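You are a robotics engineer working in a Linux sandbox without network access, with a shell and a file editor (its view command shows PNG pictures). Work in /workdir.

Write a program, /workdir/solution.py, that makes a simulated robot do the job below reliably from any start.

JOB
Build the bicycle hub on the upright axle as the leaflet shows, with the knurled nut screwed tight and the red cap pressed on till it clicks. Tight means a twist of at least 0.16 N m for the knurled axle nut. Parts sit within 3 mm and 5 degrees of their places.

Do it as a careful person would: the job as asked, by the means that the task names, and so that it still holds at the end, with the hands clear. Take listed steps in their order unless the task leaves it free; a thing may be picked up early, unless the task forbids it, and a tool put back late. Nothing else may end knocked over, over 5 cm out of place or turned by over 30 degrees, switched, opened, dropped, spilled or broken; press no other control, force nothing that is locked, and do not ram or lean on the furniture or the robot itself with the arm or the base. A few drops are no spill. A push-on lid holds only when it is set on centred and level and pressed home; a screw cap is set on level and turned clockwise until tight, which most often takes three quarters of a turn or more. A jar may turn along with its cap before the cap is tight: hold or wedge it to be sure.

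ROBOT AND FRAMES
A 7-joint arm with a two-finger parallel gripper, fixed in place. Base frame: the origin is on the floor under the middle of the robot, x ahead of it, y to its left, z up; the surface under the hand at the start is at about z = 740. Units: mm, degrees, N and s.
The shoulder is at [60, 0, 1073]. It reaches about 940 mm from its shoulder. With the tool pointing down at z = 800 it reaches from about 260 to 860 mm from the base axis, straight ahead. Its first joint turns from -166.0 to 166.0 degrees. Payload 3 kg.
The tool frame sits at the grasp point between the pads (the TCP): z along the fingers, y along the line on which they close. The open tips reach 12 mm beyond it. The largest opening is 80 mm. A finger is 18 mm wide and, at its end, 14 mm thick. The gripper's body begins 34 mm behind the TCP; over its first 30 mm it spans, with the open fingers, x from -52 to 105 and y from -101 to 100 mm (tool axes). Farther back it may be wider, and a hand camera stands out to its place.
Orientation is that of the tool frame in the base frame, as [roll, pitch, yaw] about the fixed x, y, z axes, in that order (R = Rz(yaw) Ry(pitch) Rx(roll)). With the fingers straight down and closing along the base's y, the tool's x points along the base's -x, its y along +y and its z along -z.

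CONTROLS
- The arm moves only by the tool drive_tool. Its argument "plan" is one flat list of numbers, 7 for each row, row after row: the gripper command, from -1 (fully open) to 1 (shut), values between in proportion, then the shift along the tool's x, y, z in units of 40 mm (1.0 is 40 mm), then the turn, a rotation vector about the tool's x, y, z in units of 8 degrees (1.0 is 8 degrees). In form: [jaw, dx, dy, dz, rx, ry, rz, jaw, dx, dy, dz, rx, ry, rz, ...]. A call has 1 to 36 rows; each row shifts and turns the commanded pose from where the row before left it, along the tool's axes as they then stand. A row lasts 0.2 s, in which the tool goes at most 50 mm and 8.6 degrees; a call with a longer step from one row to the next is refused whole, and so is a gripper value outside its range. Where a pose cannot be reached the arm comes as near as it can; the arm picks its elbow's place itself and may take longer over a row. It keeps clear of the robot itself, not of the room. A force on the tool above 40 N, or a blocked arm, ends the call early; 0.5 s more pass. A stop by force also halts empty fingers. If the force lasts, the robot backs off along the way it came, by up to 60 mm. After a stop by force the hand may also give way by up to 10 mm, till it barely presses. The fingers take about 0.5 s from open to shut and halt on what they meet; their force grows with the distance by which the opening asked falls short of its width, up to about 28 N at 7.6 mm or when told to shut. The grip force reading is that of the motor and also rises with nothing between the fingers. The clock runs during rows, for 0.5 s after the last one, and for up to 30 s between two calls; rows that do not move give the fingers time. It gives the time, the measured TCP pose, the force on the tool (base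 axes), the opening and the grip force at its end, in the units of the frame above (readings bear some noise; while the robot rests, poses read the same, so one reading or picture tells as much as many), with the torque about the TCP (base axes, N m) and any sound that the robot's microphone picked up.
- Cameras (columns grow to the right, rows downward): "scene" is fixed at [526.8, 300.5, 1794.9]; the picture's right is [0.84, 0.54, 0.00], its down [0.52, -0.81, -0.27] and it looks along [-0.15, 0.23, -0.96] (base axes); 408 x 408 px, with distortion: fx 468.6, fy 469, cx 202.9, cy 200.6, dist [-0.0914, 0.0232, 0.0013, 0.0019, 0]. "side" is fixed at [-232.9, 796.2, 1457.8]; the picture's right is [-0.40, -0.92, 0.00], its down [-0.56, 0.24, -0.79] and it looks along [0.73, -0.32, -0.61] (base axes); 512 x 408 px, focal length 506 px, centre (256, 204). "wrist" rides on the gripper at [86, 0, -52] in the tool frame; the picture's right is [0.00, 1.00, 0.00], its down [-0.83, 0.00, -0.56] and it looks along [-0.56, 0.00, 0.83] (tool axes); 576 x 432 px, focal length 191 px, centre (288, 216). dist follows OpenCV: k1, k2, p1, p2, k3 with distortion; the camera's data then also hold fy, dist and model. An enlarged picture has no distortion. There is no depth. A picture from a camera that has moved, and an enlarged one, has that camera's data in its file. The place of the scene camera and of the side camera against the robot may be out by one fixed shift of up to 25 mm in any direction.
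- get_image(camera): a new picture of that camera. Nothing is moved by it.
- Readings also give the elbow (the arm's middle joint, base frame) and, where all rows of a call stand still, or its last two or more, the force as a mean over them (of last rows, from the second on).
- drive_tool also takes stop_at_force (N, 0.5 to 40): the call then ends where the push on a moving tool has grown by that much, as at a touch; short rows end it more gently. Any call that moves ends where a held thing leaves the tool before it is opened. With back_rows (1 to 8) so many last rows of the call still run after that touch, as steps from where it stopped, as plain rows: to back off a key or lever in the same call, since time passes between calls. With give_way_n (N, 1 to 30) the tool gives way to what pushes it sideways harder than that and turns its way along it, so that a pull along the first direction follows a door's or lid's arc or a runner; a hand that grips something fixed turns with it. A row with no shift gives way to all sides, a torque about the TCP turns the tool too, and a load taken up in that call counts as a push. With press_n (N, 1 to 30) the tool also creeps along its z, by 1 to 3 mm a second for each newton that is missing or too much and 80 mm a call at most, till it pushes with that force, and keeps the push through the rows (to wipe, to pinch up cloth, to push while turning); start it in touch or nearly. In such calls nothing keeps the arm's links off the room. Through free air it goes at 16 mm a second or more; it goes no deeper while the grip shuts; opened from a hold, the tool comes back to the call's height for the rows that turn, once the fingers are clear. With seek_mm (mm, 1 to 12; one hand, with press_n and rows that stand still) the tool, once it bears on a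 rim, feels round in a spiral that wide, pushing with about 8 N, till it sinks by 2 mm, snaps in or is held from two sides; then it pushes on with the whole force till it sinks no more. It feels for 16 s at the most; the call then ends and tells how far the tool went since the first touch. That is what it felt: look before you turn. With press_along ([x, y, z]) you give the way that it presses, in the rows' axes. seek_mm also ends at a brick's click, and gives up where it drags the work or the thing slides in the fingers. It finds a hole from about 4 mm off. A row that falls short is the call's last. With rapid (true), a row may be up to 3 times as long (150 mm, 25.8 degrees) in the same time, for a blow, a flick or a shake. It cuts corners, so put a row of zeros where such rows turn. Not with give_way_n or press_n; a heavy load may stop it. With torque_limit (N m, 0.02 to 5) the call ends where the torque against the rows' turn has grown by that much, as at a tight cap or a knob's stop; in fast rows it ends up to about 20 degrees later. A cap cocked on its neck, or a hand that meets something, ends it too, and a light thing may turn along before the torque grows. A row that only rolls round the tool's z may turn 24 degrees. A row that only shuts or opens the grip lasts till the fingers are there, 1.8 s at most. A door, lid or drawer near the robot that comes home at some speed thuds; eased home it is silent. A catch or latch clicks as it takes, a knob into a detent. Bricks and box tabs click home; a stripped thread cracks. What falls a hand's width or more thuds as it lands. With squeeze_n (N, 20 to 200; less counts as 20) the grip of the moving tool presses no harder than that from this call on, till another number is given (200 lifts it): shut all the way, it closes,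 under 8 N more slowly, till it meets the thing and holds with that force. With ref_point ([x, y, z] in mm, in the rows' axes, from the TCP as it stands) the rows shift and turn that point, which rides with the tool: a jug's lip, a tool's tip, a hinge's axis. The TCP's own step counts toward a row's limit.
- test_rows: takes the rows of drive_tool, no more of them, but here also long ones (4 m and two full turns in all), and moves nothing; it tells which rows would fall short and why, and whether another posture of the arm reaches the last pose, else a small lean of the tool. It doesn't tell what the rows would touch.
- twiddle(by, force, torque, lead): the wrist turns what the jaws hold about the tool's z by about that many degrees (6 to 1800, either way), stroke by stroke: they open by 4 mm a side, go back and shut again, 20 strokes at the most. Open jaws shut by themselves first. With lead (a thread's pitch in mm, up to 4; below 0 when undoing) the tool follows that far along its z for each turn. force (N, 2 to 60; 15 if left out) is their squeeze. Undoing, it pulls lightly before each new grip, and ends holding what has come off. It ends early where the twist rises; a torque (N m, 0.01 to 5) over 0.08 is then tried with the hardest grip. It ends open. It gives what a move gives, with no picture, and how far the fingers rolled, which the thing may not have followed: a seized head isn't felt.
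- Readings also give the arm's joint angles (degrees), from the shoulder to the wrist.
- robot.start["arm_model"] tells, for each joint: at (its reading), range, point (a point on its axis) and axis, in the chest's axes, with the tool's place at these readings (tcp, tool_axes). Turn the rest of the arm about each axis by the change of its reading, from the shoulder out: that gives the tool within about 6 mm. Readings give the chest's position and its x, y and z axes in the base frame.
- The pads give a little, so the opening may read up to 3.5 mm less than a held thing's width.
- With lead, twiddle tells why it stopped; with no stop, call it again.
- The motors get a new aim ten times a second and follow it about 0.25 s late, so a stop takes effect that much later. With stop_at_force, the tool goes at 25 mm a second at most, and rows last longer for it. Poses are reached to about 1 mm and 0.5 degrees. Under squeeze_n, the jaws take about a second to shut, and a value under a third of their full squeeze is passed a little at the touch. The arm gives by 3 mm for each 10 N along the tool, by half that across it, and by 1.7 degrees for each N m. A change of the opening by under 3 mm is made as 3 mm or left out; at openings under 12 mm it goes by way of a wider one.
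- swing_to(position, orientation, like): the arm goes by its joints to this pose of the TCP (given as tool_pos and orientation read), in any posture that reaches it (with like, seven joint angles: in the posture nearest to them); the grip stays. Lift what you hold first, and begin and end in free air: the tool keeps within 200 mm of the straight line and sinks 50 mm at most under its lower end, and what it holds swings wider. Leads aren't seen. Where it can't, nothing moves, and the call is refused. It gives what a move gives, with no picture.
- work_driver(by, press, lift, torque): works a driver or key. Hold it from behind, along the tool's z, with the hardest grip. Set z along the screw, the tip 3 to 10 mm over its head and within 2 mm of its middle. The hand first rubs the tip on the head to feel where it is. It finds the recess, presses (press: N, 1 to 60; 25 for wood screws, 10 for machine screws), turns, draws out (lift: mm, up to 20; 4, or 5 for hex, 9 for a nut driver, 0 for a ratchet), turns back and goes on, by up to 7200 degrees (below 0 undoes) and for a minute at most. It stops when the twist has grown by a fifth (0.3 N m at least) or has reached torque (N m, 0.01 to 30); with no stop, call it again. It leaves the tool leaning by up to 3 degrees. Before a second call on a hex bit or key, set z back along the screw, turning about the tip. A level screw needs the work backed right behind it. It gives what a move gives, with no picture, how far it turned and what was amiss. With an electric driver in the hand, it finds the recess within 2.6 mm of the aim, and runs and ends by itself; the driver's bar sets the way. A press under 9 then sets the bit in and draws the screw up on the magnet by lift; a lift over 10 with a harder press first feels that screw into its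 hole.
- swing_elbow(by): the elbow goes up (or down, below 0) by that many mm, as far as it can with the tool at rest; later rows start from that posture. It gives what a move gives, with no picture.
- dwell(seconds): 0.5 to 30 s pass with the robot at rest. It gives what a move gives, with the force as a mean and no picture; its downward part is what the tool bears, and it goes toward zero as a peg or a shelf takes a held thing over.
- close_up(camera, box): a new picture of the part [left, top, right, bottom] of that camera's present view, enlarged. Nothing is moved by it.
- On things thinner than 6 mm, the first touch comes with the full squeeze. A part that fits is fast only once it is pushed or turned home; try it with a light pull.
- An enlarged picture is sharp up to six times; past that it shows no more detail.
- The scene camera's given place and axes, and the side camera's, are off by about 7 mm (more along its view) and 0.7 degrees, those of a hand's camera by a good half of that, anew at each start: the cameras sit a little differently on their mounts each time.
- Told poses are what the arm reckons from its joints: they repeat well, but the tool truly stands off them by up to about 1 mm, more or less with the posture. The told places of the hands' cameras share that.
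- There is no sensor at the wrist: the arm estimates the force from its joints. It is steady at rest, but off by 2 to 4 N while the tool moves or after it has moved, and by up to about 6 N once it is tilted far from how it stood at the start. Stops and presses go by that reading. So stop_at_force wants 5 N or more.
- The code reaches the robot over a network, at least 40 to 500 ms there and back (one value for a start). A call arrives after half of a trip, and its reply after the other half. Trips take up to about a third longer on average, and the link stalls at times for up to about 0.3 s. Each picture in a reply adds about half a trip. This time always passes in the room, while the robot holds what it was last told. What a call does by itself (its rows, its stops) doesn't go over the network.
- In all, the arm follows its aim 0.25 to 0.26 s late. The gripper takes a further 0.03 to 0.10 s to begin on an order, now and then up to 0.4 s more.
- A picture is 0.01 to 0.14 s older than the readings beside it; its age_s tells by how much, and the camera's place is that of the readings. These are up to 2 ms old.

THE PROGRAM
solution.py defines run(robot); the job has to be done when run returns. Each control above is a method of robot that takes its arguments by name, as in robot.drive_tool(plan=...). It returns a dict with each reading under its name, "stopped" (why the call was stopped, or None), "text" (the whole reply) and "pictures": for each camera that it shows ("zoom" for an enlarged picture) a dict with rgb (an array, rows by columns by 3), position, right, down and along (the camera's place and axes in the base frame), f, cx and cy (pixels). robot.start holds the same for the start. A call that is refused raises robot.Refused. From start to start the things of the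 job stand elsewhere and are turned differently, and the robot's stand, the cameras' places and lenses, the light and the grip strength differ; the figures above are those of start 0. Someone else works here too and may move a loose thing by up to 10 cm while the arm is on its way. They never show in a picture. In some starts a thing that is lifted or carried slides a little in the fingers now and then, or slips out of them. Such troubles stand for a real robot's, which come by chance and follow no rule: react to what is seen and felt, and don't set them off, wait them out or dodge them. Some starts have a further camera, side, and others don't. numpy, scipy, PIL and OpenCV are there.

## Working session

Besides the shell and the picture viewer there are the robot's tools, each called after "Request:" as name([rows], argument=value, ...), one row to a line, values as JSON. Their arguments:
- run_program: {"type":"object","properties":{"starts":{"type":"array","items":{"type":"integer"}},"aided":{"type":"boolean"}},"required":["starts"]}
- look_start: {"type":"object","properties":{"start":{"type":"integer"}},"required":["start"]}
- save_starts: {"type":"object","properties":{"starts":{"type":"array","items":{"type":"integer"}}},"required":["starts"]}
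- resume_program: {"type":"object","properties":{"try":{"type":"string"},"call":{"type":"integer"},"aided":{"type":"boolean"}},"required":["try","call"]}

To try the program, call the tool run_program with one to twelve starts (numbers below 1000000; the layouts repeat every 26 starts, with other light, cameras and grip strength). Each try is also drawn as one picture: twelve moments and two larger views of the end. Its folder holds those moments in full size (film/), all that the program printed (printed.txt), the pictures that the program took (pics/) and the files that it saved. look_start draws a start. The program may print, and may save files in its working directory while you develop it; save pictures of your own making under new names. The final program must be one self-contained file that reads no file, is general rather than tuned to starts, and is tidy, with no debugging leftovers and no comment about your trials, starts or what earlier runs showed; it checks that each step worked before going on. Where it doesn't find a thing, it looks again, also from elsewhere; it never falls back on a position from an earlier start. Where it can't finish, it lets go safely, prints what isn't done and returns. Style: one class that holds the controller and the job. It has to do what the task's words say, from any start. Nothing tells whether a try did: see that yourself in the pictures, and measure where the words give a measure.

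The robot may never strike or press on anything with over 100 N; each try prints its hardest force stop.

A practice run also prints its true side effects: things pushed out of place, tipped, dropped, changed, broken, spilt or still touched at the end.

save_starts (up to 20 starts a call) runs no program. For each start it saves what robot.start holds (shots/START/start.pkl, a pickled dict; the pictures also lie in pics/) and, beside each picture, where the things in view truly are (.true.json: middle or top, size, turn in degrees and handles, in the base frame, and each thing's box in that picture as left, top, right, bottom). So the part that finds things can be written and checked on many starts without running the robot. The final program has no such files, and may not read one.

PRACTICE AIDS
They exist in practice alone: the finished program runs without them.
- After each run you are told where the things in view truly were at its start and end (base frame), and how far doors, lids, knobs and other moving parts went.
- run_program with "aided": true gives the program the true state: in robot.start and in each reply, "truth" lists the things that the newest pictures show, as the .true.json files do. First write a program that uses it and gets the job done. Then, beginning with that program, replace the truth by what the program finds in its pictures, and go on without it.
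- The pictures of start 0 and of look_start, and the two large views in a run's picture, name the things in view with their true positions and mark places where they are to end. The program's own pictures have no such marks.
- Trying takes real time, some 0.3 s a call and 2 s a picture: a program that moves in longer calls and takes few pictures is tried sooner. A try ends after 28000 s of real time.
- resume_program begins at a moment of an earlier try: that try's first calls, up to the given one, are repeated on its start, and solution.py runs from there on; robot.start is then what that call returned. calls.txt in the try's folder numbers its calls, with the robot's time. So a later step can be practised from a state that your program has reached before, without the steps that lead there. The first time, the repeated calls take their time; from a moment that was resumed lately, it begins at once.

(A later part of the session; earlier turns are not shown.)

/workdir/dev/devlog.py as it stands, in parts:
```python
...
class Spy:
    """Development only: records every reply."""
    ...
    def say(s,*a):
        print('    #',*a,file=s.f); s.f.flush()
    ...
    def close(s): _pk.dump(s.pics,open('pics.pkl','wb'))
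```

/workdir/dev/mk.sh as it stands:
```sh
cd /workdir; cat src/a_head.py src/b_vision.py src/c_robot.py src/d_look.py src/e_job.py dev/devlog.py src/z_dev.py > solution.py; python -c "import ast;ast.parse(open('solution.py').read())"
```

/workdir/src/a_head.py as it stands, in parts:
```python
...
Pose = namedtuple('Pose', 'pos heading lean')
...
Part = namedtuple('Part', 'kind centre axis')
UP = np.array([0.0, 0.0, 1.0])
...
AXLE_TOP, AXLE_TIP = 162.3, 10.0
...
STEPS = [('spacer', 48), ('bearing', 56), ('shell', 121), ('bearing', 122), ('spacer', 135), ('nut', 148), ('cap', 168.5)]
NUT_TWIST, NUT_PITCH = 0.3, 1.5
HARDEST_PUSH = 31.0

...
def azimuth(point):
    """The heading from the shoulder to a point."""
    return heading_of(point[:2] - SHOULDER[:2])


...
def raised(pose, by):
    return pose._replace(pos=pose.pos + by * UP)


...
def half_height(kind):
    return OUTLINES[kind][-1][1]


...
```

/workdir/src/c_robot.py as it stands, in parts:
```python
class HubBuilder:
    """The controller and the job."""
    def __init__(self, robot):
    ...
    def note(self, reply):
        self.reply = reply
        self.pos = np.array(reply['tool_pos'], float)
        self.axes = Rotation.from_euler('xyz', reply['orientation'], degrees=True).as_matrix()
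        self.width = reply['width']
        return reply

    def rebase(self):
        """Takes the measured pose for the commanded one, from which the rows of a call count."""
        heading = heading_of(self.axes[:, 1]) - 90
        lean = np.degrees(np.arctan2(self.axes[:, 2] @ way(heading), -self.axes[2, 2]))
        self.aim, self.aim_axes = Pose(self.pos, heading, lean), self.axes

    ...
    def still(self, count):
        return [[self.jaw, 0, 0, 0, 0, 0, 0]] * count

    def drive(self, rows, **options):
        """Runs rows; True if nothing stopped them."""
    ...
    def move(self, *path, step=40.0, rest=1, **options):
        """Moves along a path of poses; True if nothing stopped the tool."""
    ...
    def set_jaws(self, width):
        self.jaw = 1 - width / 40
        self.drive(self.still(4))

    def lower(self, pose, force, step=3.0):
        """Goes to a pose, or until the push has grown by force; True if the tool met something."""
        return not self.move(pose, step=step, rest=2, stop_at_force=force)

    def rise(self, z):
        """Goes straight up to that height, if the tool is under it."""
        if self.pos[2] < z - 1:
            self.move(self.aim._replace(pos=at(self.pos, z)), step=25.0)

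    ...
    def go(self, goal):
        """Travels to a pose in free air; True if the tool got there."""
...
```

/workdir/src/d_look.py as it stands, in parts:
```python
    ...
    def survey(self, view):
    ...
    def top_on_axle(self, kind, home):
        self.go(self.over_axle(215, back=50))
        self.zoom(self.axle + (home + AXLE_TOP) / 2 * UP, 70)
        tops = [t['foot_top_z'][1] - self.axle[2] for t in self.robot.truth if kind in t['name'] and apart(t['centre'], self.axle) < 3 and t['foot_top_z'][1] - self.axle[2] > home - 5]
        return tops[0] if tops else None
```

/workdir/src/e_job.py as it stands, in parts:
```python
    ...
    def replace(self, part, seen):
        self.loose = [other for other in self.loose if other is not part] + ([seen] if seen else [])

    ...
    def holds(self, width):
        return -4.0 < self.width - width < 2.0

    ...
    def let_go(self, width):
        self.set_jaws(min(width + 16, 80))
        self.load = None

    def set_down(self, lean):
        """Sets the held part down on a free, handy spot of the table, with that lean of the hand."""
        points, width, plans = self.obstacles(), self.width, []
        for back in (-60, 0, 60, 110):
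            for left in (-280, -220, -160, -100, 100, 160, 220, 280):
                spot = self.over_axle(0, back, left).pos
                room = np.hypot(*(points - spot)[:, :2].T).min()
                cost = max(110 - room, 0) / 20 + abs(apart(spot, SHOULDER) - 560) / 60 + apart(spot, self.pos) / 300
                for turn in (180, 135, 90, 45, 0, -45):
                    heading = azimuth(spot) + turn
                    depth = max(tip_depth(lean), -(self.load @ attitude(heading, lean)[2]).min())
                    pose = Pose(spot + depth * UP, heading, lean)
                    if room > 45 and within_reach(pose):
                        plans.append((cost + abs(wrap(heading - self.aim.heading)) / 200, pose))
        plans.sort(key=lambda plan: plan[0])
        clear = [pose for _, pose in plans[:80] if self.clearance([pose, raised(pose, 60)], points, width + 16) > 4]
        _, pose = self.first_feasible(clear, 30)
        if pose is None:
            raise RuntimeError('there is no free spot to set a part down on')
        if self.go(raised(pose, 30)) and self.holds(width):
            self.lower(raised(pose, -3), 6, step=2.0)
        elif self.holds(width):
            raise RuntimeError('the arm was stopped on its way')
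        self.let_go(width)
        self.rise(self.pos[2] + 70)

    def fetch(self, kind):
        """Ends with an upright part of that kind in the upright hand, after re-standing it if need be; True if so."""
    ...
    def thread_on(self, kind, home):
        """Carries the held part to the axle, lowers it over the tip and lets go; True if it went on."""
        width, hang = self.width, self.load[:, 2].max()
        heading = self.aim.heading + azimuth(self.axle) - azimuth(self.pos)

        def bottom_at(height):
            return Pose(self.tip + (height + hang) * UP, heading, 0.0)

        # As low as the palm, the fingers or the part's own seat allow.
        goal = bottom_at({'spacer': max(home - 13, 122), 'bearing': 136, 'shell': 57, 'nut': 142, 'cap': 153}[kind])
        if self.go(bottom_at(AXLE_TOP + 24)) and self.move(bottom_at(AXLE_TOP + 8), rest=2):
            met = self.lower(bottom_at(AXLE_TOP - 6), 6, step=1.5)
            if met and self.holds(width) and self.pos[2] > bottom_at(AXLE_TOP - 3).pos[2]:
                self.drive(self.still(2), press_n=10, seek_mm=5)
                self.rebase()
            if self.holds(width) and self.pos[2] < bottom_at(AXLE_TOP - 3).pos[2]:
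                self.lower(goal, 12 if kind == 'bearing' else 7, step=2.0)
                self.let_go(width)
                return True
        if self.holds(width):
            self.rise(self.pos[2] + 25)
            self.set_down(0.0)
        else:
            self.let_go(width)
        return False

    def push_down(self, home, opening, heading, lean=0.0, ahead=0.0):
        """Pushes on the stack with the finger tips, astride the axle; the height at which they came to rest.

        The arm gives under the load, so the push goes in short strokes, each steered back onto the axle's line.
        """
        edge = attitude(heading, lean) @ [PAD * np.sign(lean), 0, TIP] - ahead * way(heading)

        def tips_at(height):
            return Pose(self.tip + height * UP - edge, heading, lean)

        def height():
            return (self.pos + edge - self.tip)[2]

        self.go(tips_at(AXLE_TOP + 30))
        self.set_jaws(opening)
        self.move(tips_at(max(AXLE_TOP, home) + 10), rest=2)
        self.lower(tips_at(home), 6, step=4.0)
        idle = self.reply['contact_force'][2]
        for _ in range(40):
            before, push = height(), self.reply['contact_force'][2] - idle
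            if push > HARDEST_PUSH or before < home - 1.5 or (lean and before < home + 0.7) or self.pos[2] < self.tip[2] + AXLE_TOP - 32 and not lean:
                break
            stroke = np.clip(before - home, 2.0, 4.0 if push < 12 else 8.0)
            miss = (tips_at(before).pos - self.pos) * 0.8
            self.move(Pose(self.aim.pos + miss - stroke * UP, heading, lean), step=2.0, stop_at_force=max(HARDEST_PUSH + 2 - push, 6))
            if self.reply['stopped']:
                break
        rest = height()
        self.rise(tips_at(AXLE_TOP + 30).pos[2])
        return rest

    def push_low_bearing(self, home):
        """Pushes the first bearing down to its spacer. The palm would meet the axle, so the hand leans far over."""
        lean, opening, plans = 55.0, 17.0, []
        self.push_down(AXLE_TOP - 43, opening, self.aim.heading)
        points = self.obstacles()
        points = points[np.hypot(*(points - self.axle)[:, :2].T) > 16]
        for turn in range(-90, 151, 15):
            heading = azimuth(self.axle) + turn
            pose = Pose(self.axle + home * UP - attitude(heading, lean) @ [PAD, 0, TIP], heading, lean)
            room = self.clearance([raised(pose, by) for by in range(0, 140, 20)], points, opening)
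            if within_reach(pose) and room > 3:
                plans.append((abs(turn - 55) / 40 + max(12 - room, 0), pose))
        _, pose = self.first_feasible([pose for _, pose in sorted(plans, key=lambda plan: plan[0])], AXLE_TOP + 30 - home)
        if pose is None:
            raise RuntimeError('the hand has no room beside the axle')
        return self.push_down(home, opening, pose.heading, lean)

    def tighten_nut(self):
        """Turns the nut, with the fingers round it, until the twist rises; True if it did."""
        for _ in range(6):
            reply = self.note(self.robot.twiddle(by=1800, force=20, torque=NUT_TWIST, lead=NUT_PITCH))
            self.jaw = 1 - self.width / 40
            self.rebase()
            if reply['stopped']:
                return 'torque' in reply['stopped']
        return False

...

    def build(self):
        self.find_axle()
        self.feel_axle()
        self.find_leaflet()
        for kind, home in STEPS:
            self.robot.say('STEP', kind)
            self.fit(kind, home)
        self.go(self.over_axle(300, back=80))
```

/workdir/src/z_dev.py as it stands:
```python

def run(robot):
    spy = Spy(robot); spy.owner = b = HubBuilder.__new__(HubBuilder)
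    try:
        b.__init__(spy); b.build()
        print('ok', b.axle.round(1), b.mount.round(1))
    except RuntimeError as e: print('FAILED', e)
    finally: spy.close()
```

```bash
cd /workdir; cat runs/013_start1/trace.txt | sed 's/ q \[[^]]*\]//; s/the force on the tool //; s/changed by as much as was asked/F/' | grep -v 'close_up\|set_jaws\|take<\|test_rows\|go<\|rise<' | cut -c1-230 | sed -n '62,175p'
```

```text
86 push_down<push_low_bearing<drive_home 6 [15.299999999999997] t 146.4 [566.5, 76.4, 852.9] [-180, 56, -141] F [2, -1, 16] w 17.2  
      truth sealed bearing [570.0, 80.0, 835.0] yaw -41.0 tilt 5
87 push_down<push_low_bearing<drive_home 6 [16.2] t 148.3 [567.4, 77.0, 845.2] [-180, 56, -141] F [2, 1, 17] w 16.9  
      truth sealed bearing [570.0, 80.0, 827.0] yaw -44.0 tilt 6
88 push_down<push_low_bearing<drive_home 6 [15.2] t 150.2 [566.1, 76.0, 837.1] [-180, 56, -141] F [1, 0, 16] w 16.9  
      truth sealed bearing [570.0, 80.0, 819.0] yaw -46.0 tilt 3
89 push_down<push_low_bearing<drive_home 6 [16.8] t 152.1 [567.8, 77.2, 829.2] [-180, 56, -141] F [1, 1, 17] w 16.9  
      truth sealed bearing [570.0, 80.0, 811.0] yaw -47.0 tilt 6
90 push_down<push_low_bearing<drive_home 6 [15.5] t 154.0 [567.4, 77.5, 821.6] [-180, 56, -141] F [2, 0, 18] w 17.2  
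      truth sealed bearing [570.0, 80.0, 804.0] yaw -47.0 tilt 5
91 push_down<push_low_bearing<drive_home 6 [14.2] t 155.9 [564.6, 75.3, 812.7] [-180, 56, -141] F [0, -3, 18] w 17.2  
      truth sealed bearing [570.0, 80.0, 795.0] yaw -48.0 tilt 6
92 push_down<push_low_bearing<drive_home 3 [14.399999999999999] t 157.2 [566.9, 77.1, 810.4] [-180, 56, -141] F [0, -2, 17] w 17.2  
      truth axle spacer [570.0, 80.0, 782.0] yaw -6.0 tilt 1
      truth sealed bearing [570.0, 80.0, 792.0] yaw -48.0 tilt 1
      truth axle spacer [570.0, 80.0, 782.0] yaw -6.0 tilt 0
      truth sealed bearing [570.0, 80.0, 792.0] yaw -48.0 tilt 0
    # STEP shell
      truth hub shell [571.0, 80.0, 964.0] yaw -50.0 tilt 1
105 thread_on 3  t 181.9 [571.4, 80.2, 985.8] [-180, 0, -171] F [0, 0, 0] w 35.1  
      truth hub shell [571.0, 80.0, 947.0] yaw -50.0 tilt 1
106 lower<thread_on 12 [6] t 185.0 [570.6, 79.8, 972.4] [-180, 0, -171] F [-1, 1, 0] w 35.1  
      truth hub shell [570.0, 80.0, 934.0] yaw -50.0 tilt 1
107 lower<thread_on 36 [7] t 192.9 [570.4, 79.4, 900.5] [-180, 0, -171] F [0, 0, -1] w 35.1  
      truth hub shell [570.0, 80.0, 861.0] yaw -50.0 tilt 1
108 lower<thread_on 16 [7] t 196.8 [570.3, 79.7, 872.3] [-180, 0, -171] F [0, -1, -2] w 35.1  
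      truth hub shell [570.0, 80.0, 833.0] yaw -50.0 tilt 1
      truth hub shell [570.0, 80.0, 825.0] yaw -50.0 tilt 0
113 push_down<drive_home 3  t 204.7 [570.2, 79.9, 924.1] [-180, 0, -171] F [0, 0, 1] w 23.9  
114 lower<push_down<drive_home 15 [6] t 208.4 [570.1, 79.5, 873.6] [-180, 0, -171] F [0, -1, 0] w 23.9  
115 push_down<drive_home 3 [33.0] t 209.7 [570.5, 79.7, 873.4] [-180, 0, -171] F [0, -2, 4] w 24.2  
116 push_down<drive_home 3 [28.8] t 211.0 [571.2, 80.1, 873.5] [180, 0, -171] F [-1, -3, 8] w 24.2  
117 push_down<drive_home 3 [24.4] t 212.2 [571.1, 80.0, 873.5] [180, 0, -171] F [-1, -2, 12] w 24.2  
118 push_down<drive_home 3 [20.7] t 213.6 [571.1, 80.0, 873.5] [180, 0, -171] F [-2, -2, 16] w 24.2  
119 push_down<drive_home 3 [16.3] t 214.8 [571.0, 80.0, 873.5] [180, 0, -171] F [-2, -1, 20] w 24.2  
120 push_down<drive_home 3 [12.600000000000001] t 216.1 [571.0, 80.1, 873.5] [180, 0, -171] F [-2, -3, 24] w 24.2  
121 push_down<drive_home 3 [8.399999999999999] t 217.4 [570.9, 80.0, 873.5] [180, 0, -171] F [-1, -2, 28] w 24.2  
122 push_down<drive_home 3 [6] t 218.7 [571.0, 80.0, 873.4] [180, 0, -171] F [-2, -2, 32] w 24.2  
    # rest shell 121.54833340314792 121 
    # STEP bearing
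      truth sealed bearing [571.0, 81.0, 930.0] yaw 27.0 tilt 0
135 thread_on 3  t 242.1 [569.9, 79.4, 922.4] [-180, 0, -171] F [1, -1, -1] w 27.0  
      truth sealed bearing [570.0, 79.0, 914.0] yaw 27.0 tilt 0
136 lower<thread_on 12 [6] t 245.2 [570.1, 79.6, 908.5] [-180, 0, -171] F [0, 0, 0] w 27.0  
      truth sealed bearing [571.0, 79.0, 900.0] yaw 27.0 tilt 0
137 lower<thread_on 13 [12] t 248.2 [569.9, 80.0, 894.5] [-180, 0, -171] F [0, 0, -1] w 27.0 stopped in row 12: F 
      truth sealed bearing [570.0, 80.0, 886.0] yaw 27.0 tilt 0
142 push_down<drive_home 3  t 255.8 [570.4, 79.3, 924.0] [-180, 0, -171] F [-1, 0, -1] w 17.2  
143 lower<push_down<drive_home 15 [6] t 258.0 [570.3, 79.6, 902.5] [-180, 0, -171] F [-2, -1, 3] w 17.2 stopped in row 7: F 
144 push_down<drive_home 4 [33.0] t 259.5 [570.5, 79.4, 902.5] [180, 0, -171] F [-4, -1, 9] w 16.9  
145 push_down<drive_home 4 [26.9] t 261.0 [570.6, 79.3, 900.5] [180, 0, -171] F [-8, -2, 14] w 16.9  
      truth sealed bearing [570.0, 80.0, 884.0] yaw 27.0 tilt 1
146 push_down<drive_home 4 [22.7] t 262.5 [570.5, 79.4, 896.5] [180, 0, -171] F [-8, -4, 15] w 16.9  
147 push_down<drive_home 6 [20.8] t 264.4 [570.5, 79.3, 888.8] [180, 0, -171] F [-6, -4, 15] w 16.9  
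      truth sealed bearing [570.0, 80.0, 873.0] yaw 27.0 tilt 0
148 push_down<drive_home 6 [21.0] t 266.2 [570.3, 79.7, 881.0] [180, 0, -171] F [-5, -6, 14] w 16.9  
      truth sealed bearing [570.0, 80.0, 865.0] yaw 27.0 tilt 0
149 push_down<drive_home 4 [21.7] t 267.7 [570.4, 79.5, 877.1] [180, 0, -171] F [-6, -4, 14] w 16.9  
      truth sealed bearing [570.0, 80.0, 861.0] yaw 27.0 tilt 0
150 push_down<drive_home 3 [22.2] t 269.0 [570.2, 79.6, 874.2] [180, 0, -171] F [-6, -6, 16] w 16.9  
      truth sealed bearing [570.0, 80.0, 858.0] yaw 27.0 tilt 0
151 push_down<drive_home 3 [20.6] t 270.3 [570.2, 79.6, 874.2] [180, 0, -171] F [-7, -6, 18] w 16.9  
152 push_down<drive_home 3 [18.0] t 271.6 [570.2, 79.7, 874.2] [180, 0, -171] F [-11, -8, 24] w 16.9  
153 push_down<drive_home 3 [12.7] t 272.9 [570.2, 79.7, 874.2] [180, 0, -171] F [-12, -8, 28] w 16.9  
154 push_down<drive_home 3 [8.3] t 274.2 [570.2, 79.7, 874.1] [180, 0, -171] F [-14, -8, 32] w 16.9  
155 push_down<drive_home 3 [6] t 275.2 [570.9, 80.0, 874.1] [180, 0, -171] F [-2, 0, 2] w 17.2 stopped in row 2: passed its limit at 47 N (the readings are from after the stop) 
    # rest bearing 122.24833340314797 122 
    # STEP spacer
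      truth axle spacer [627.0, -35.0, 747.0] yaw -148.0 tilt 0
      truth axle spacer [570.0, 80.0, 933.0] yaw -136.0 tilt 0
168 thread_on 3  t 297.1 [570.2, 80.0, 922.9] [-180, 0, 174] F [-1, 1, -1] w 18.2  
      truth axle spacer [570.0, 80.0, 917.0] yaw -135.0 tilt 0
169 lower<thread_on 12 [6] t 300.2 [570.5, 79.9, 909.1] [-180, 0, 174] F [-1, 0, -1] w 18.2  
      truth axle spacer [570.0, 80.0, 903.0] yaw -135.0 tilt 0
170 lower<thread_on 20 [7] t 304.9 [570.4, 79.7, 874.9] [-180, 0, 174] F [0, 1, 0] w 18.2  
      truth axle spacer [570.0, 80.0, 868.0] yaw -135.0 tilt 0
175 push_down<drive_home 3  t 312.5 [570.5, 80.3, 924.1] [-180, 0, 174] F [-1, -1, 0] w 14.3  
176 lower<push_down<drive_home 12 [6] t 315.6 [570.4, 80.7, 887.5] [-180, 0, 174] F [0, 0, 0] w 14.3  
177 push_down<drive_home 3 [33.0] t 316.9 [570.3, 79.5, 887.1] [-180, 0, 174] F [-2, 0, 4] w 14.3  
      truth axle spacer [570.0, 79.0, 868.0] yaw -135.0 tilt 0
178 push_down<drive_home 3 [29.0] t 318.2 [570.3, 79.5, 887.1] [-180, 0, 174] F [-4, -1, 9] w 14.3  
179 push_down<drive_home 3 [24.4] t 319.5 [570.3, 79.5, 887.1] [-180, 0, 174] F [-5, -1, 14] w 14.3  
180 push_down<drive_home 3 [20.0] t 320.8 [570.3, 79.5, 887.0] [-180, 0, 174] F [-7, -1, 18] w 14.3  
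181 push_down<drive_home 3 [15.600000000000001] t 322.1 [570.3, 79.5, 887.0] [-180, 0, 174] F [-9, -2, 22] w 14.3  
182 push_down<drive_home 3 [11.2] t 323.4 [570.3, 79.5, 887.0] [180, 0, 174] F [-8, -4, 26] w 14.3  
183 push_down<drive_home 3 [7.100000000000001] t 324.8 [571.1, 80.3, 887.3] [180, 0, 174] F [-2, -1, 3] w 14.3 stopped in row 3: F 
    # rest spacer 135.4483334031479 135 
    # STEP nut
      truth knurled axle nut [553.0, 188.0, 746.0] yaw 153.0 tilt 0
      truth knurled axle nut [571.0, 79.0, 931.0] yaw 141.0 tilt 0
196 thread_on 3  t 347.8 [570.4, 80.3, 922.7] [180, 0, 99] F [-1, -1, -1] w 27.3  
      truth knurled axle nut [570.0, 80.0, 916.0] yaw 141.0 tilt 0
197 lower<thread_on 12 [6] t 350.9 [570.8, 80.0, 908.5] [-180, 0, 99] F [0, -1, 0] w 27.3  
      truth knurled axle nut [571.0, 80.0, 902.0] yaw 141.0 tilt 0
198 lower<thread_on 10 [7] t 352.9 [570.3, 80.0, 898.7] [-180, 0, 99] F [0, -1, 1] w 27.3 stopped in row 7: F 
      truth knurled axle nut [570.0, 80.0, 892.0] yaw 143.0 tilt 0
200 tighten_nut<drive_home 0 [1800, 20, 0.3, 1.5] t 415.5 [570.1, 79.9, 894.9] [180, -1, 89] F [0, 0, 0] w 42.4  ['fingers rolled: 910.0', 'strokes: 6']
      truth knurled axle nut [570.0, 80.0, 888.0] yaw -47.0 tilt 0
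201 tighten_nut<drive_home 0 [1800, 20, 0.3, 1.5] t 475.6 [570.2, 79.8, 890.9] [179, -1, 88] F [1, -1, 0] w 42.4  ['fingers rolled: 900.0', 'strokes: 6']
      truth knurled axle nut [570.0, 80.0, 883.0] yaw 134.0 tilt 0
202 tighten_nut<drive_home 0 [1800, 20, 0.3, 1.5] t 540.7 [569.9, 79.4, 889.2] [179, -1, 88] F [0, 0, -1] w 43.2  ['fingers rolled: 900.0', 'strokes: 6']
      truth knurled axle nut [570.0, 80.0, 882.0] yaw 143.0 tilt 0
203 tighten_nut<drive_home 0 [1800, 20, 0.3, 1.5] t 606.5 [569.9, 79.5, 889.5] [179, -1, 87] F [-1, 0, 0] w 42.1  ['fingers rolled: 721.0', 'strokes: 6']
204 tighten_nut<drive_home 0 [1800, 20, 0.3, 1.5] t 676.4 [570.0, 79.7, 888.7] [180, -2, 87] F [0, -1, 0] w 42.1  ['fingers rolled: 900.0', 'strokes: 6']
205 tighten_nut<drive_home 0 [1800, 20, 0.3, 1.5] t 747.0 [570.1, 80.1, 888.1] [-180, -1, 85] F [0, 0, 0] w 41.9  ['fingers rolled: 900.0', 'strokes: 6']
208 tighten_nut<drive_home 0 [1800, 20, 0.3, 1.5] t 754.4 [520.7, 79.5, 954.9] [180, 0, -180] F [0, -2, -1] w 0.0 the jaws are shut, and hold nothing ['fingers rolled: 0.0', 'strokes: 0']
211 tighten_nut<drive_home 0 [1800, 20, 0.3, 1.5] t 758.6 [520.0, 80.3, 954.7] [180, 0, -180] F [0, -2, 0] w 0.0 the jaws are shut, and hold nothing ['fingers rolled: 0.0', 'strokes: 0']
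214 tighten_nut<drive_home 0 [1800, 20, 0.3, 1.5] t 762.5 [520.1, 80.4, 954.7] [-180, 0, -180] F [0, -2, -1] w 0.0 the jaws are shut, and hold nothing ['fingers rolled: 0.0', 'strokes: 0']
217 tighten_nut<drive_home 0 [1800, 20, 0.3, 1.5] t 766.5 [520.7, 79.3, 954.7] [180, 0, 180] F [-1, -2, 0] w 0.0 the jaws are shut, and hold nothing ['fingers rolled: 0.0', 'strokes: 0']
220 tighten_nut<drive_home 0 [1800, 20, 0.3, 1.5] t 770.4 [520.1, 80.4, 954.9] [-180, 0, -180] F [0, -1, 0] w 0.0 the jaws are shut, and hold nothing ['fingers rolled: 0.0', 'strokes: 0']
```

```bash
cd /workdir; grep -n twiddle runs/013_start1/calls.txt | head -4; cat > src/x_exp.py <<'EOF'

def run(robot):
    spy = Spy(robot); spy.owner = b = HubBuilder.__new__(HubBuilder)
    spy.start = robot.dwell(seconds=0.5)
    b.fitted=[]; b.loose=[]
    try:
        b.__init__(spy); job(b, spy)
    finally: spy.close()
def job(b, spy):
    b.jaw = 1-42/40
    A=np.array([570.3,79.8,888.5])
    b.move(Pose(A,b.aim.heading,0)); b.move(Pose(A,60,0)); b.move(Pose(A,60,0))
    def stroke(tag):
        out=[]
        for k in range(8):
            b.drive([[b.jaw,0,0,0,0,0,0.25]]*2+b.still(2)); out.append((round(b.reply['orientation'][2],1),b.reply['moment'][2]))
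        spy.say(tag,out); b.rebase()
    stroke('free')
    b.set_jaws(0); spy.say(b.reply['moment'],b.reply['grasp_force']); stroke('grip')
    b.set_jaws(42); spy.say(b.reply['moment']); stroke('free')
    for tq in (0.16,0.2,0.24,0.28):
        b.set_jaws(42); b.move(Pose(A,60,0)); b.move(Pose(A,50,0)); b.set_jaws(0); m=b.reply['moment'][2]; y=b.reply['orientation'][2]
        b.drive([[b.jaw,0,0,0,0,0,0.25]]*15,torque_limit=tq); spy.say(tq,m,y,b.reply['moment'][2],b.reply['orientation'][2],b.reply['stopped']); b.rebase()
    for tq in (0.18,0.22,0.26):
        b.set_jaws(42)
        r=b.note(spy.twiddle(by=120,force=60,torque=tq,lead=1.75)); b.rebase(); spy.say(tq,r['stopped'])
EOF
cat src/a_head.py src/b_vision.py src/c_robot.py src/d_look.py src/e_job.py dev/devlog.py src/x_exp.py > solution.py
```

```text
200:200 415.5 s twiddle
201:201 475.6 s twiddle
202:202 540.7 s twiddle
203:203 606.5 s twiddle
```

Request:
resume_program(try="013_start1", call=202, aided=true)

```text
start 1: the program ran to its end; ended at 659 s after 57 calls; force stops 1, the hardest at 47 N; side effects: none; picture: runs/014_start1/film.png
truly, at the start (base frame, mm): axle spacer middle [473.0, 161.0, 746.0], turned -6.0 degrees; sealed bearing middle [676.0, 76.0, 744.0], turned -44.0 degrees; hub shell middle [597.0, 375.0, 776.0], turned -23.0 degrees; sealed bearing middle [383.0, -118.0, 744.0], turned -2.0 degrees; axle spacer middle [627.0, -35.0, 746.0], turned -148.0 degrees; knurled axle nut middle [552.0, 188.0, 746.0], turned 153.0 degrees; axle end cap middle [538.0, -24.0, 747.0], turned -144.0 degrees
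truly, at the end (base frame, mm): axle spacer middle [570.0, 80.0, 781.0], turned -6.0 degrees; sealed bearing middle [570.0, 80.0, 792.0], turned -48.0 degrees; hub shell middle [570.0, 80.0, 825.0], turned -50.0 degrees; sealed bearing middle [570.0, 80.0, 858.0], turned 27.0 degrees; axle spacer middle [570.0, 80.0, 868.0], turned -135.0 degrees; knurled axle nut middle [570.0, 80.0, 882.0], turned 143.0 degrees; axle end cap middle [538.0, -24.0, 747.0], turned -144.0 degrees; leaflet middle [867.0, -7.0, 873.0], turned -96.0 degrees
```

```bash
cd /workdir; grep '#\|truth\|rolled' runs/014_start1/trace.txt | cut -c1-300
```

```text
    # free [(-123.7, -0.06), (-127.8, -0.05), (-131.6, -0.05), (-135.7, -0.1), (-139.8, -0.15), (-143.9, -0.19), (-148.0, -0.19), (-151.7, -0.19)]
    # [-0.03, 0.02, -0.19] 28.1
    # grip [(-155.7, 0.0), (-159.1, 0.28), (-163.4, 0.21), (-167.3, 0.14), (-171.3, 0.07), (-175.7, 0.13), (-179.6, 0.08), (176.3, 0.06)]
    # [0.18, 0.11, 0.04]
    # free [(172.3, 0.01), (168.2, -0.1), (164.3, -0.16), (160.2, -0.19), (156.1, -0.15), (152.4, -0.17), (148.3, -0.11), (144.2, -0.1)]
    # 0.16 0.02 -130.0 -0.09 -130.2 stopped in row 2: the torque grew by the amount asked; the commanded pose is now the measured one
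    # 0.2 -0.12 -129.7 -0.19 -130.0 stopped in row 2: the torque grew by the amount asked; the commanded pose is now the measured one
    # 0.24 -0.08 -130.0 -0.17 -130.4 stopped in row 2: the torque grew by the amount asked; the commanded pose is now the measured one
    # 0.28 -0.12 -129.9 -0.12 -130.3 stopped in row 2: the torque grew by the amount asked; the commanded pose is now the measured one
52 job 0 [120, 60, 0.18, 1.75] t 632.4 [570.8, 80.4, 888.5] [180, 0, -130] F [-1, -1, 0] w 41.6 q [0, 12, 9, 134, -3, 34, -39] the twist at the wrist rose to the torque asked for ['fingers rolled: 0.0', 'strokes: 2']
    # 0.18 the twist at the wrist rose to the torque asked for
54 job 0 [120, 60, 0.22, 1.75] t 645.7 [571.0, 80.6, 888.6] [-180, 0, -130] F [0, 0, 0] w 41.6 q [0, 12, 9, 134, -3, 34, -39] the twist at the wrist rose to the torque asked for ['fingers rolled: 0.0', 'strokes: 2']
    # 0.22 the twist at the wrist rose to the torque asked for
56 job 0 [120, 60, 0.26, 1.75] t 659.3 [571.1, 81.0, 888.9] [-180, 0, -130] F [0, 0, 0] w 41.6 q [0, 12, 9, 134, -4, 34, -38] the twist at the wrist rose to the torque asked for ['fingers rolled: 1.0', 'strokes: 2']
    # 0.26 the twist at the wrist rose to the torque asked for
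```

```bash
cd /workdir; python - <<'EOF'
s=open('src/e_job.py').read()
old=s[s.index("        idle = self.reply['contact_force'][2]"):s.index("        rest = height()")]
new='''        idle = self.reply['contact_force'][2]
        for _ in range(40):
            spare = HARDEST_PUSH - (self.reply['contact_force'][2] - idle)
            if spare < 2 or height() < home + short or 'click' in self.heard:
                break
            miss = tips_at(height()).pos - self.pos
            steer = miss * max(1 - 0.6 / max(np.linalg.norm(miss), 0.6), 0)
            stroke = min(np.clip(height() - home, 2, 8), spare / 2)
            if self.lower(Pose(self.aim.pos + steer - stroke * UP, heading, lean), spare + 5, step=2.0):
                break
'''
s=s.replace(old,new)
s=s.replace("def push_down(self, home, opening, heading, lean=0.0, ahead=0.0):","def push_down(self, home, opening, heading, lean=0.0, ahead=0.0, short=0.8):")
s=s.replace("self.push_down(AXLE_TOP - 43, opening, self.aim.heading)","self.push_down(AXLE_TOP - 42, opening, self.aim.heading, short=2.5)")
old=s[s.index("    def tighten_nut"):s.index("    def build")]
new='''    def tighten_nut(self, top):
        """Runs the nut down and pulls it tight; True if the twist rose as far as asked twice in a row."""
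        pose = Pose(self.tip + (top + 1) * UP, azimuth(self.tip), 0.0)
        self.set_jaws(43)
        if not self.go(raised(pose, 35)) or self.lower(pose, 8):
            return False
        stops = 0
        for _ in range(9):
            reply = self.note(self.robot.twiddle(by=540, force=25, torque=NUT_TWIST, lead=NUT_PITCH))
            self.rebase()
            if reply['stopped'] and 'torque' not in reply['stopped']:
                break
            stops = 0 if not reply['stopped'] else stops + 1 if abs(reply['fingers rolled']) < 15 else 1
            if stops == 2:
                # A last pull with the hardest grip, as tight as the pads go.
                self.set_jaws(0)
                self.drive([[self.jaw, 0, 0, 0, 0, 0, 0.25]] * 4 + self.still(1))
                break
        self.set_jaws(43)
        self.rebase()
        return stops == 2

    def drive_home(self, kind, home, top):
        """Brings the part that is on the axle, with its top at that height, to its seat; True if it is felt there."""
        self.rise(self.axle[2] + AXLE_TOP + 45)
        self.heard = ''
        if home < 100:
            return kind == 'spacer' or abs(self.push_low_bearing(home) - home) < 2
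        if kind == 'nut' and not self.tighten_nut(top):
            return False
        opening = {'shell': 24, 'bearing': 17, 'spacer': 14, 'nut': 17, 'cap': 0}[kind]
        rest = self.push_down(home, opening, self.aim.heading, short=-2 if kind == 'cap' else 0.8)
        self.robot.say('rest', kind, rest, home, self.heard)
        return abs(rest - home) < 2

    def fit(self, kind, home):
        """One step of the leaflet."""
        top = None
        for _ in range(6):
            if top is None:
                if not self.fetch(kind):
                    raise RuntimeError(f'no {kind} was found within reach')
                top = self.thread_on(kind, home)
            felt = top is not None and self.drive_home(kind, home, top)
            self.rise(self.axle[2] + AXLE_TOP + 45)
            top = self.top_on_axle(kind, home)
            if felt and top is not None and abs(top - home) < 3:
                self.fitted.append(Part(kind, self.axle + (home - half_height(kind)) * UP, UP))
                return
            if top is None:
                self.survey(0)
        raise RuntimeError(f'the {kind} did not go home')

'''
s=s.replace(old,new)
s=s.replace("""                self.let_go(width)
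                return True
        if self.holds(width):""","""                self.let_go(width)
                return self.pos[2] - self.tip[2] - hang + 2 * half_height(kind)
        if self.holds(width):""").replace("""            self.let_go(width)
        return False

    def push_down""","""            self.let_go(width)
        return None

    def push_down""").replace("lowers it over the tip and lets go; True if it went on.","lowers it over the tip and lets go; the height of its top, or None.")
open('src/e_job.py','w').write(s)
s=open('src/a_head.py').read()
s=s.replace("NUT_TWIST, NUT_PITCH = 0.3, 1.5\nHARDEST_PUSH = 31.0","NUT_TWIST, NUT_PITCH = 0.2, 1.75\nHARDEST_PUSH = 33.0")
open('src/a_head.py','w').write(s)
EOF
sh dev/mk.sh
```

```text
(no output)
```

Request:
run_program(starts=[0,4,5,7], aided=true)

```text
start 0: the program ran to its end; ended at 221 s after 128 calls; force stops 0; side effects: none; picture: runs/015_start0/film.png
truly, at the start (base frame, mm): axle spacer middle [353.0, 704.0, 746.0], turned 56.0 degrees; sealed bearing middle [581.0, 537.0, 744.0], turned 19.0 degrees; hub shell middle [240.0, 681.0, 776.0], turned 52.0 degrees; sealed bearing middle [782.0, 487.0, 744.0], turned 139.0 degrees; axle spacer middle [499.0, 387.0, 746.0], turned -140.0 degrees; knurled axle nut middle [357.0, 578.0, 746.0], turned -21.0 degrees; axle end cap middle [566.0, 315.0, 747.0], turned -123.0 degrees
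truly, at the end (base frame, mm): axle spacer middle [353.0, 704.0, 746.0], turned 56.0 degrees; sealed bearing middle [452.0, 495.0, 792.0], turned 21.0 degrees; hub shell middle [451.0, 495.0, 825.0], turned 27.0 degrees; sealed bearing middle [782.0, 487.0, 744.0], turned 139.0 degrees; axle spacer middle [452.0, 495.0, 781.0], turned -129.0 degrees; knurled axle nut middle [357.0, 578.0, 746.0], turned -21.0 degrees; axle end cap middle [566.0, 315.0, 747.0], turned -123.0 degrees
FAILED no bearing was found within reach

start 4: the program ran to its end; ended at 997 s after 352 calls; force stops 0; side effects: none; picture: runs/015_start4/film.png
truly, at the start (base frame, mm): axle spacer middle [554.0, 383.0, 746.0], turned 87.0 degrees; sealed bearing middle [491.0, 526.0, 744.0], turned 125.0 degrees; hub shell middle [695.0, 383.0, 776.0], turned 9.0 degrees; sealed bearing middle [855.0, 216.0, 744.0], turned 53.0 degrees; axle spacer middle [603.0, 201.0, 746.0], turned -166.0 degrees; knurled axle nut middle [778.0, 187.0, 746.0], turned -104.0 degrees; axle end cap middle [765.0, 359.0, 747.0], turned -55.0 degrees
truly, at the end (base frame, mm): axle spacer middle [664.0, 283.0, 869.0], turned 75.0 degrees; sealed bearing middle [665.0, 283.0, 858.0], turned 100.0 degrees; hub shell middle [665.0, 283.0, 825.0], turned 1.0 degrees; sealed bearing middle [664.0, 283.0, 792.0], turned 60.0 degrees; axle spacer middle [665.0, 283.0, 781.0], turned -163.0 degrees; knurled axle nut middle [665.0, 283.0, 882.0], turned -94.0 degrees; axle end cap middle [765.0, 359.0, 747.0], turned -55.0 degrees
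FAILED no cap was found within reach

start 5: the program ran to its end; ended at 638 s after 245 calls; force stops 0; side effects: none; picture: runs/015_start5/film.png
truly, at the start (base frame, mm): axle spacer middle [669.0, 100.0, 746.0], turned 14.0 degrees; sealed bearing middle [620.0, 176.0, 744.0], turned 177.0 degrees; hub shell middle [454.0, 15.0, 776.0], turned 61.0 degrees; sealed bearing middle [631.0, -230.0, 744.0], turned 46.0 degrees; axle spacer middle [702.0, -130.0, 746.0], turned -55.0 degrees; knurled axle nut middle [670.0, 50.0, 746.0], turned 29.0 degrees; axle end cap middle [558.0, -63.0, 747.0], turned -10.0 degrees
truly, at the end (base frame, mm): axle spacer middle [620.0, -71.0, 869.0], turned -2.0 degrees; sealed bearing middle [620.0, -71.0, 858.0], turned 152.0 degrees; hub shell middle [620.0, -71.0, 825.0], turned 53.0 degrees; sealed bearing middle [620.0, -70.0, 792.0], turned 56.0 degrees; axle spacer middle [620.0, -70.0, 781.0], turned -50.0 degrees; knurled axle nut middle [620.0, -70.0, 882.0], turned 17.0 degrees; axle end cap middle [620.0, -70.0, 900.0], turned 39.0 degrees; leaflet middle [839.0, -195.0, 873.0], turned -93.0 degrees
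ok [620.2 -70.1 740.6] [-1.  -1.5  1.6 -0.4 -0.2 -0. ]

start 7: the program ran to its end; ended at 764 s after 290 calls; force stops 0; side effects: none; picture: runs/015_start7/film.png
truly, at the start (base frame, mm): axle spacer middle [878.0, 56.0, 746.0], turned -119.0 degrees; sealed bearing middle [796.0, 189.0, 744.0], turned 71.0 degrees; hub shell middle [642.0, 250.0, 776.0], turned 129.0 degrees; sealed bearing middle [645.0, 9.0, 744.0], turned -153.0 degrees; axle spacer middle [761.0, -43.0, 746.0], turned 84.0 degrees; knurled axle nut middle [914.0, -106.0, 746.0], turned -163.0 degrees; axle end cap middle [778.0, -90.0, 747.0], turned 167.0 degrees
truly, at the end (base frame, mm): axle spacer middle [770.0, 80.0, 868.0], turned -101.0 degrees; sealed bearing middle [770.0, 80.0, 792.0], turned 65.0 degrees; hub shell middle [770.0, 80.0, 825.0], turned 112.0 degrees; sealed bearing middle [770.0, 80.0, 858.0], turned -147.0 degrees; axle spacer middle [770.0, 80.0, 781.0], turned 88.0 degrees; knurled axle nut middle [770.0, 80.0, 882.0], turned -175.0 degrees; axle end cap middle [770.0, 80.0, 900.0], turned -178.0 degrees; leaflet middle [1077.0, 74.0, 873.0], turned -93.0 degrees
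ok [769.5  78.8 738.5] [-2.2 -1.8  2.2 -0.3  0.4  0.4]
```

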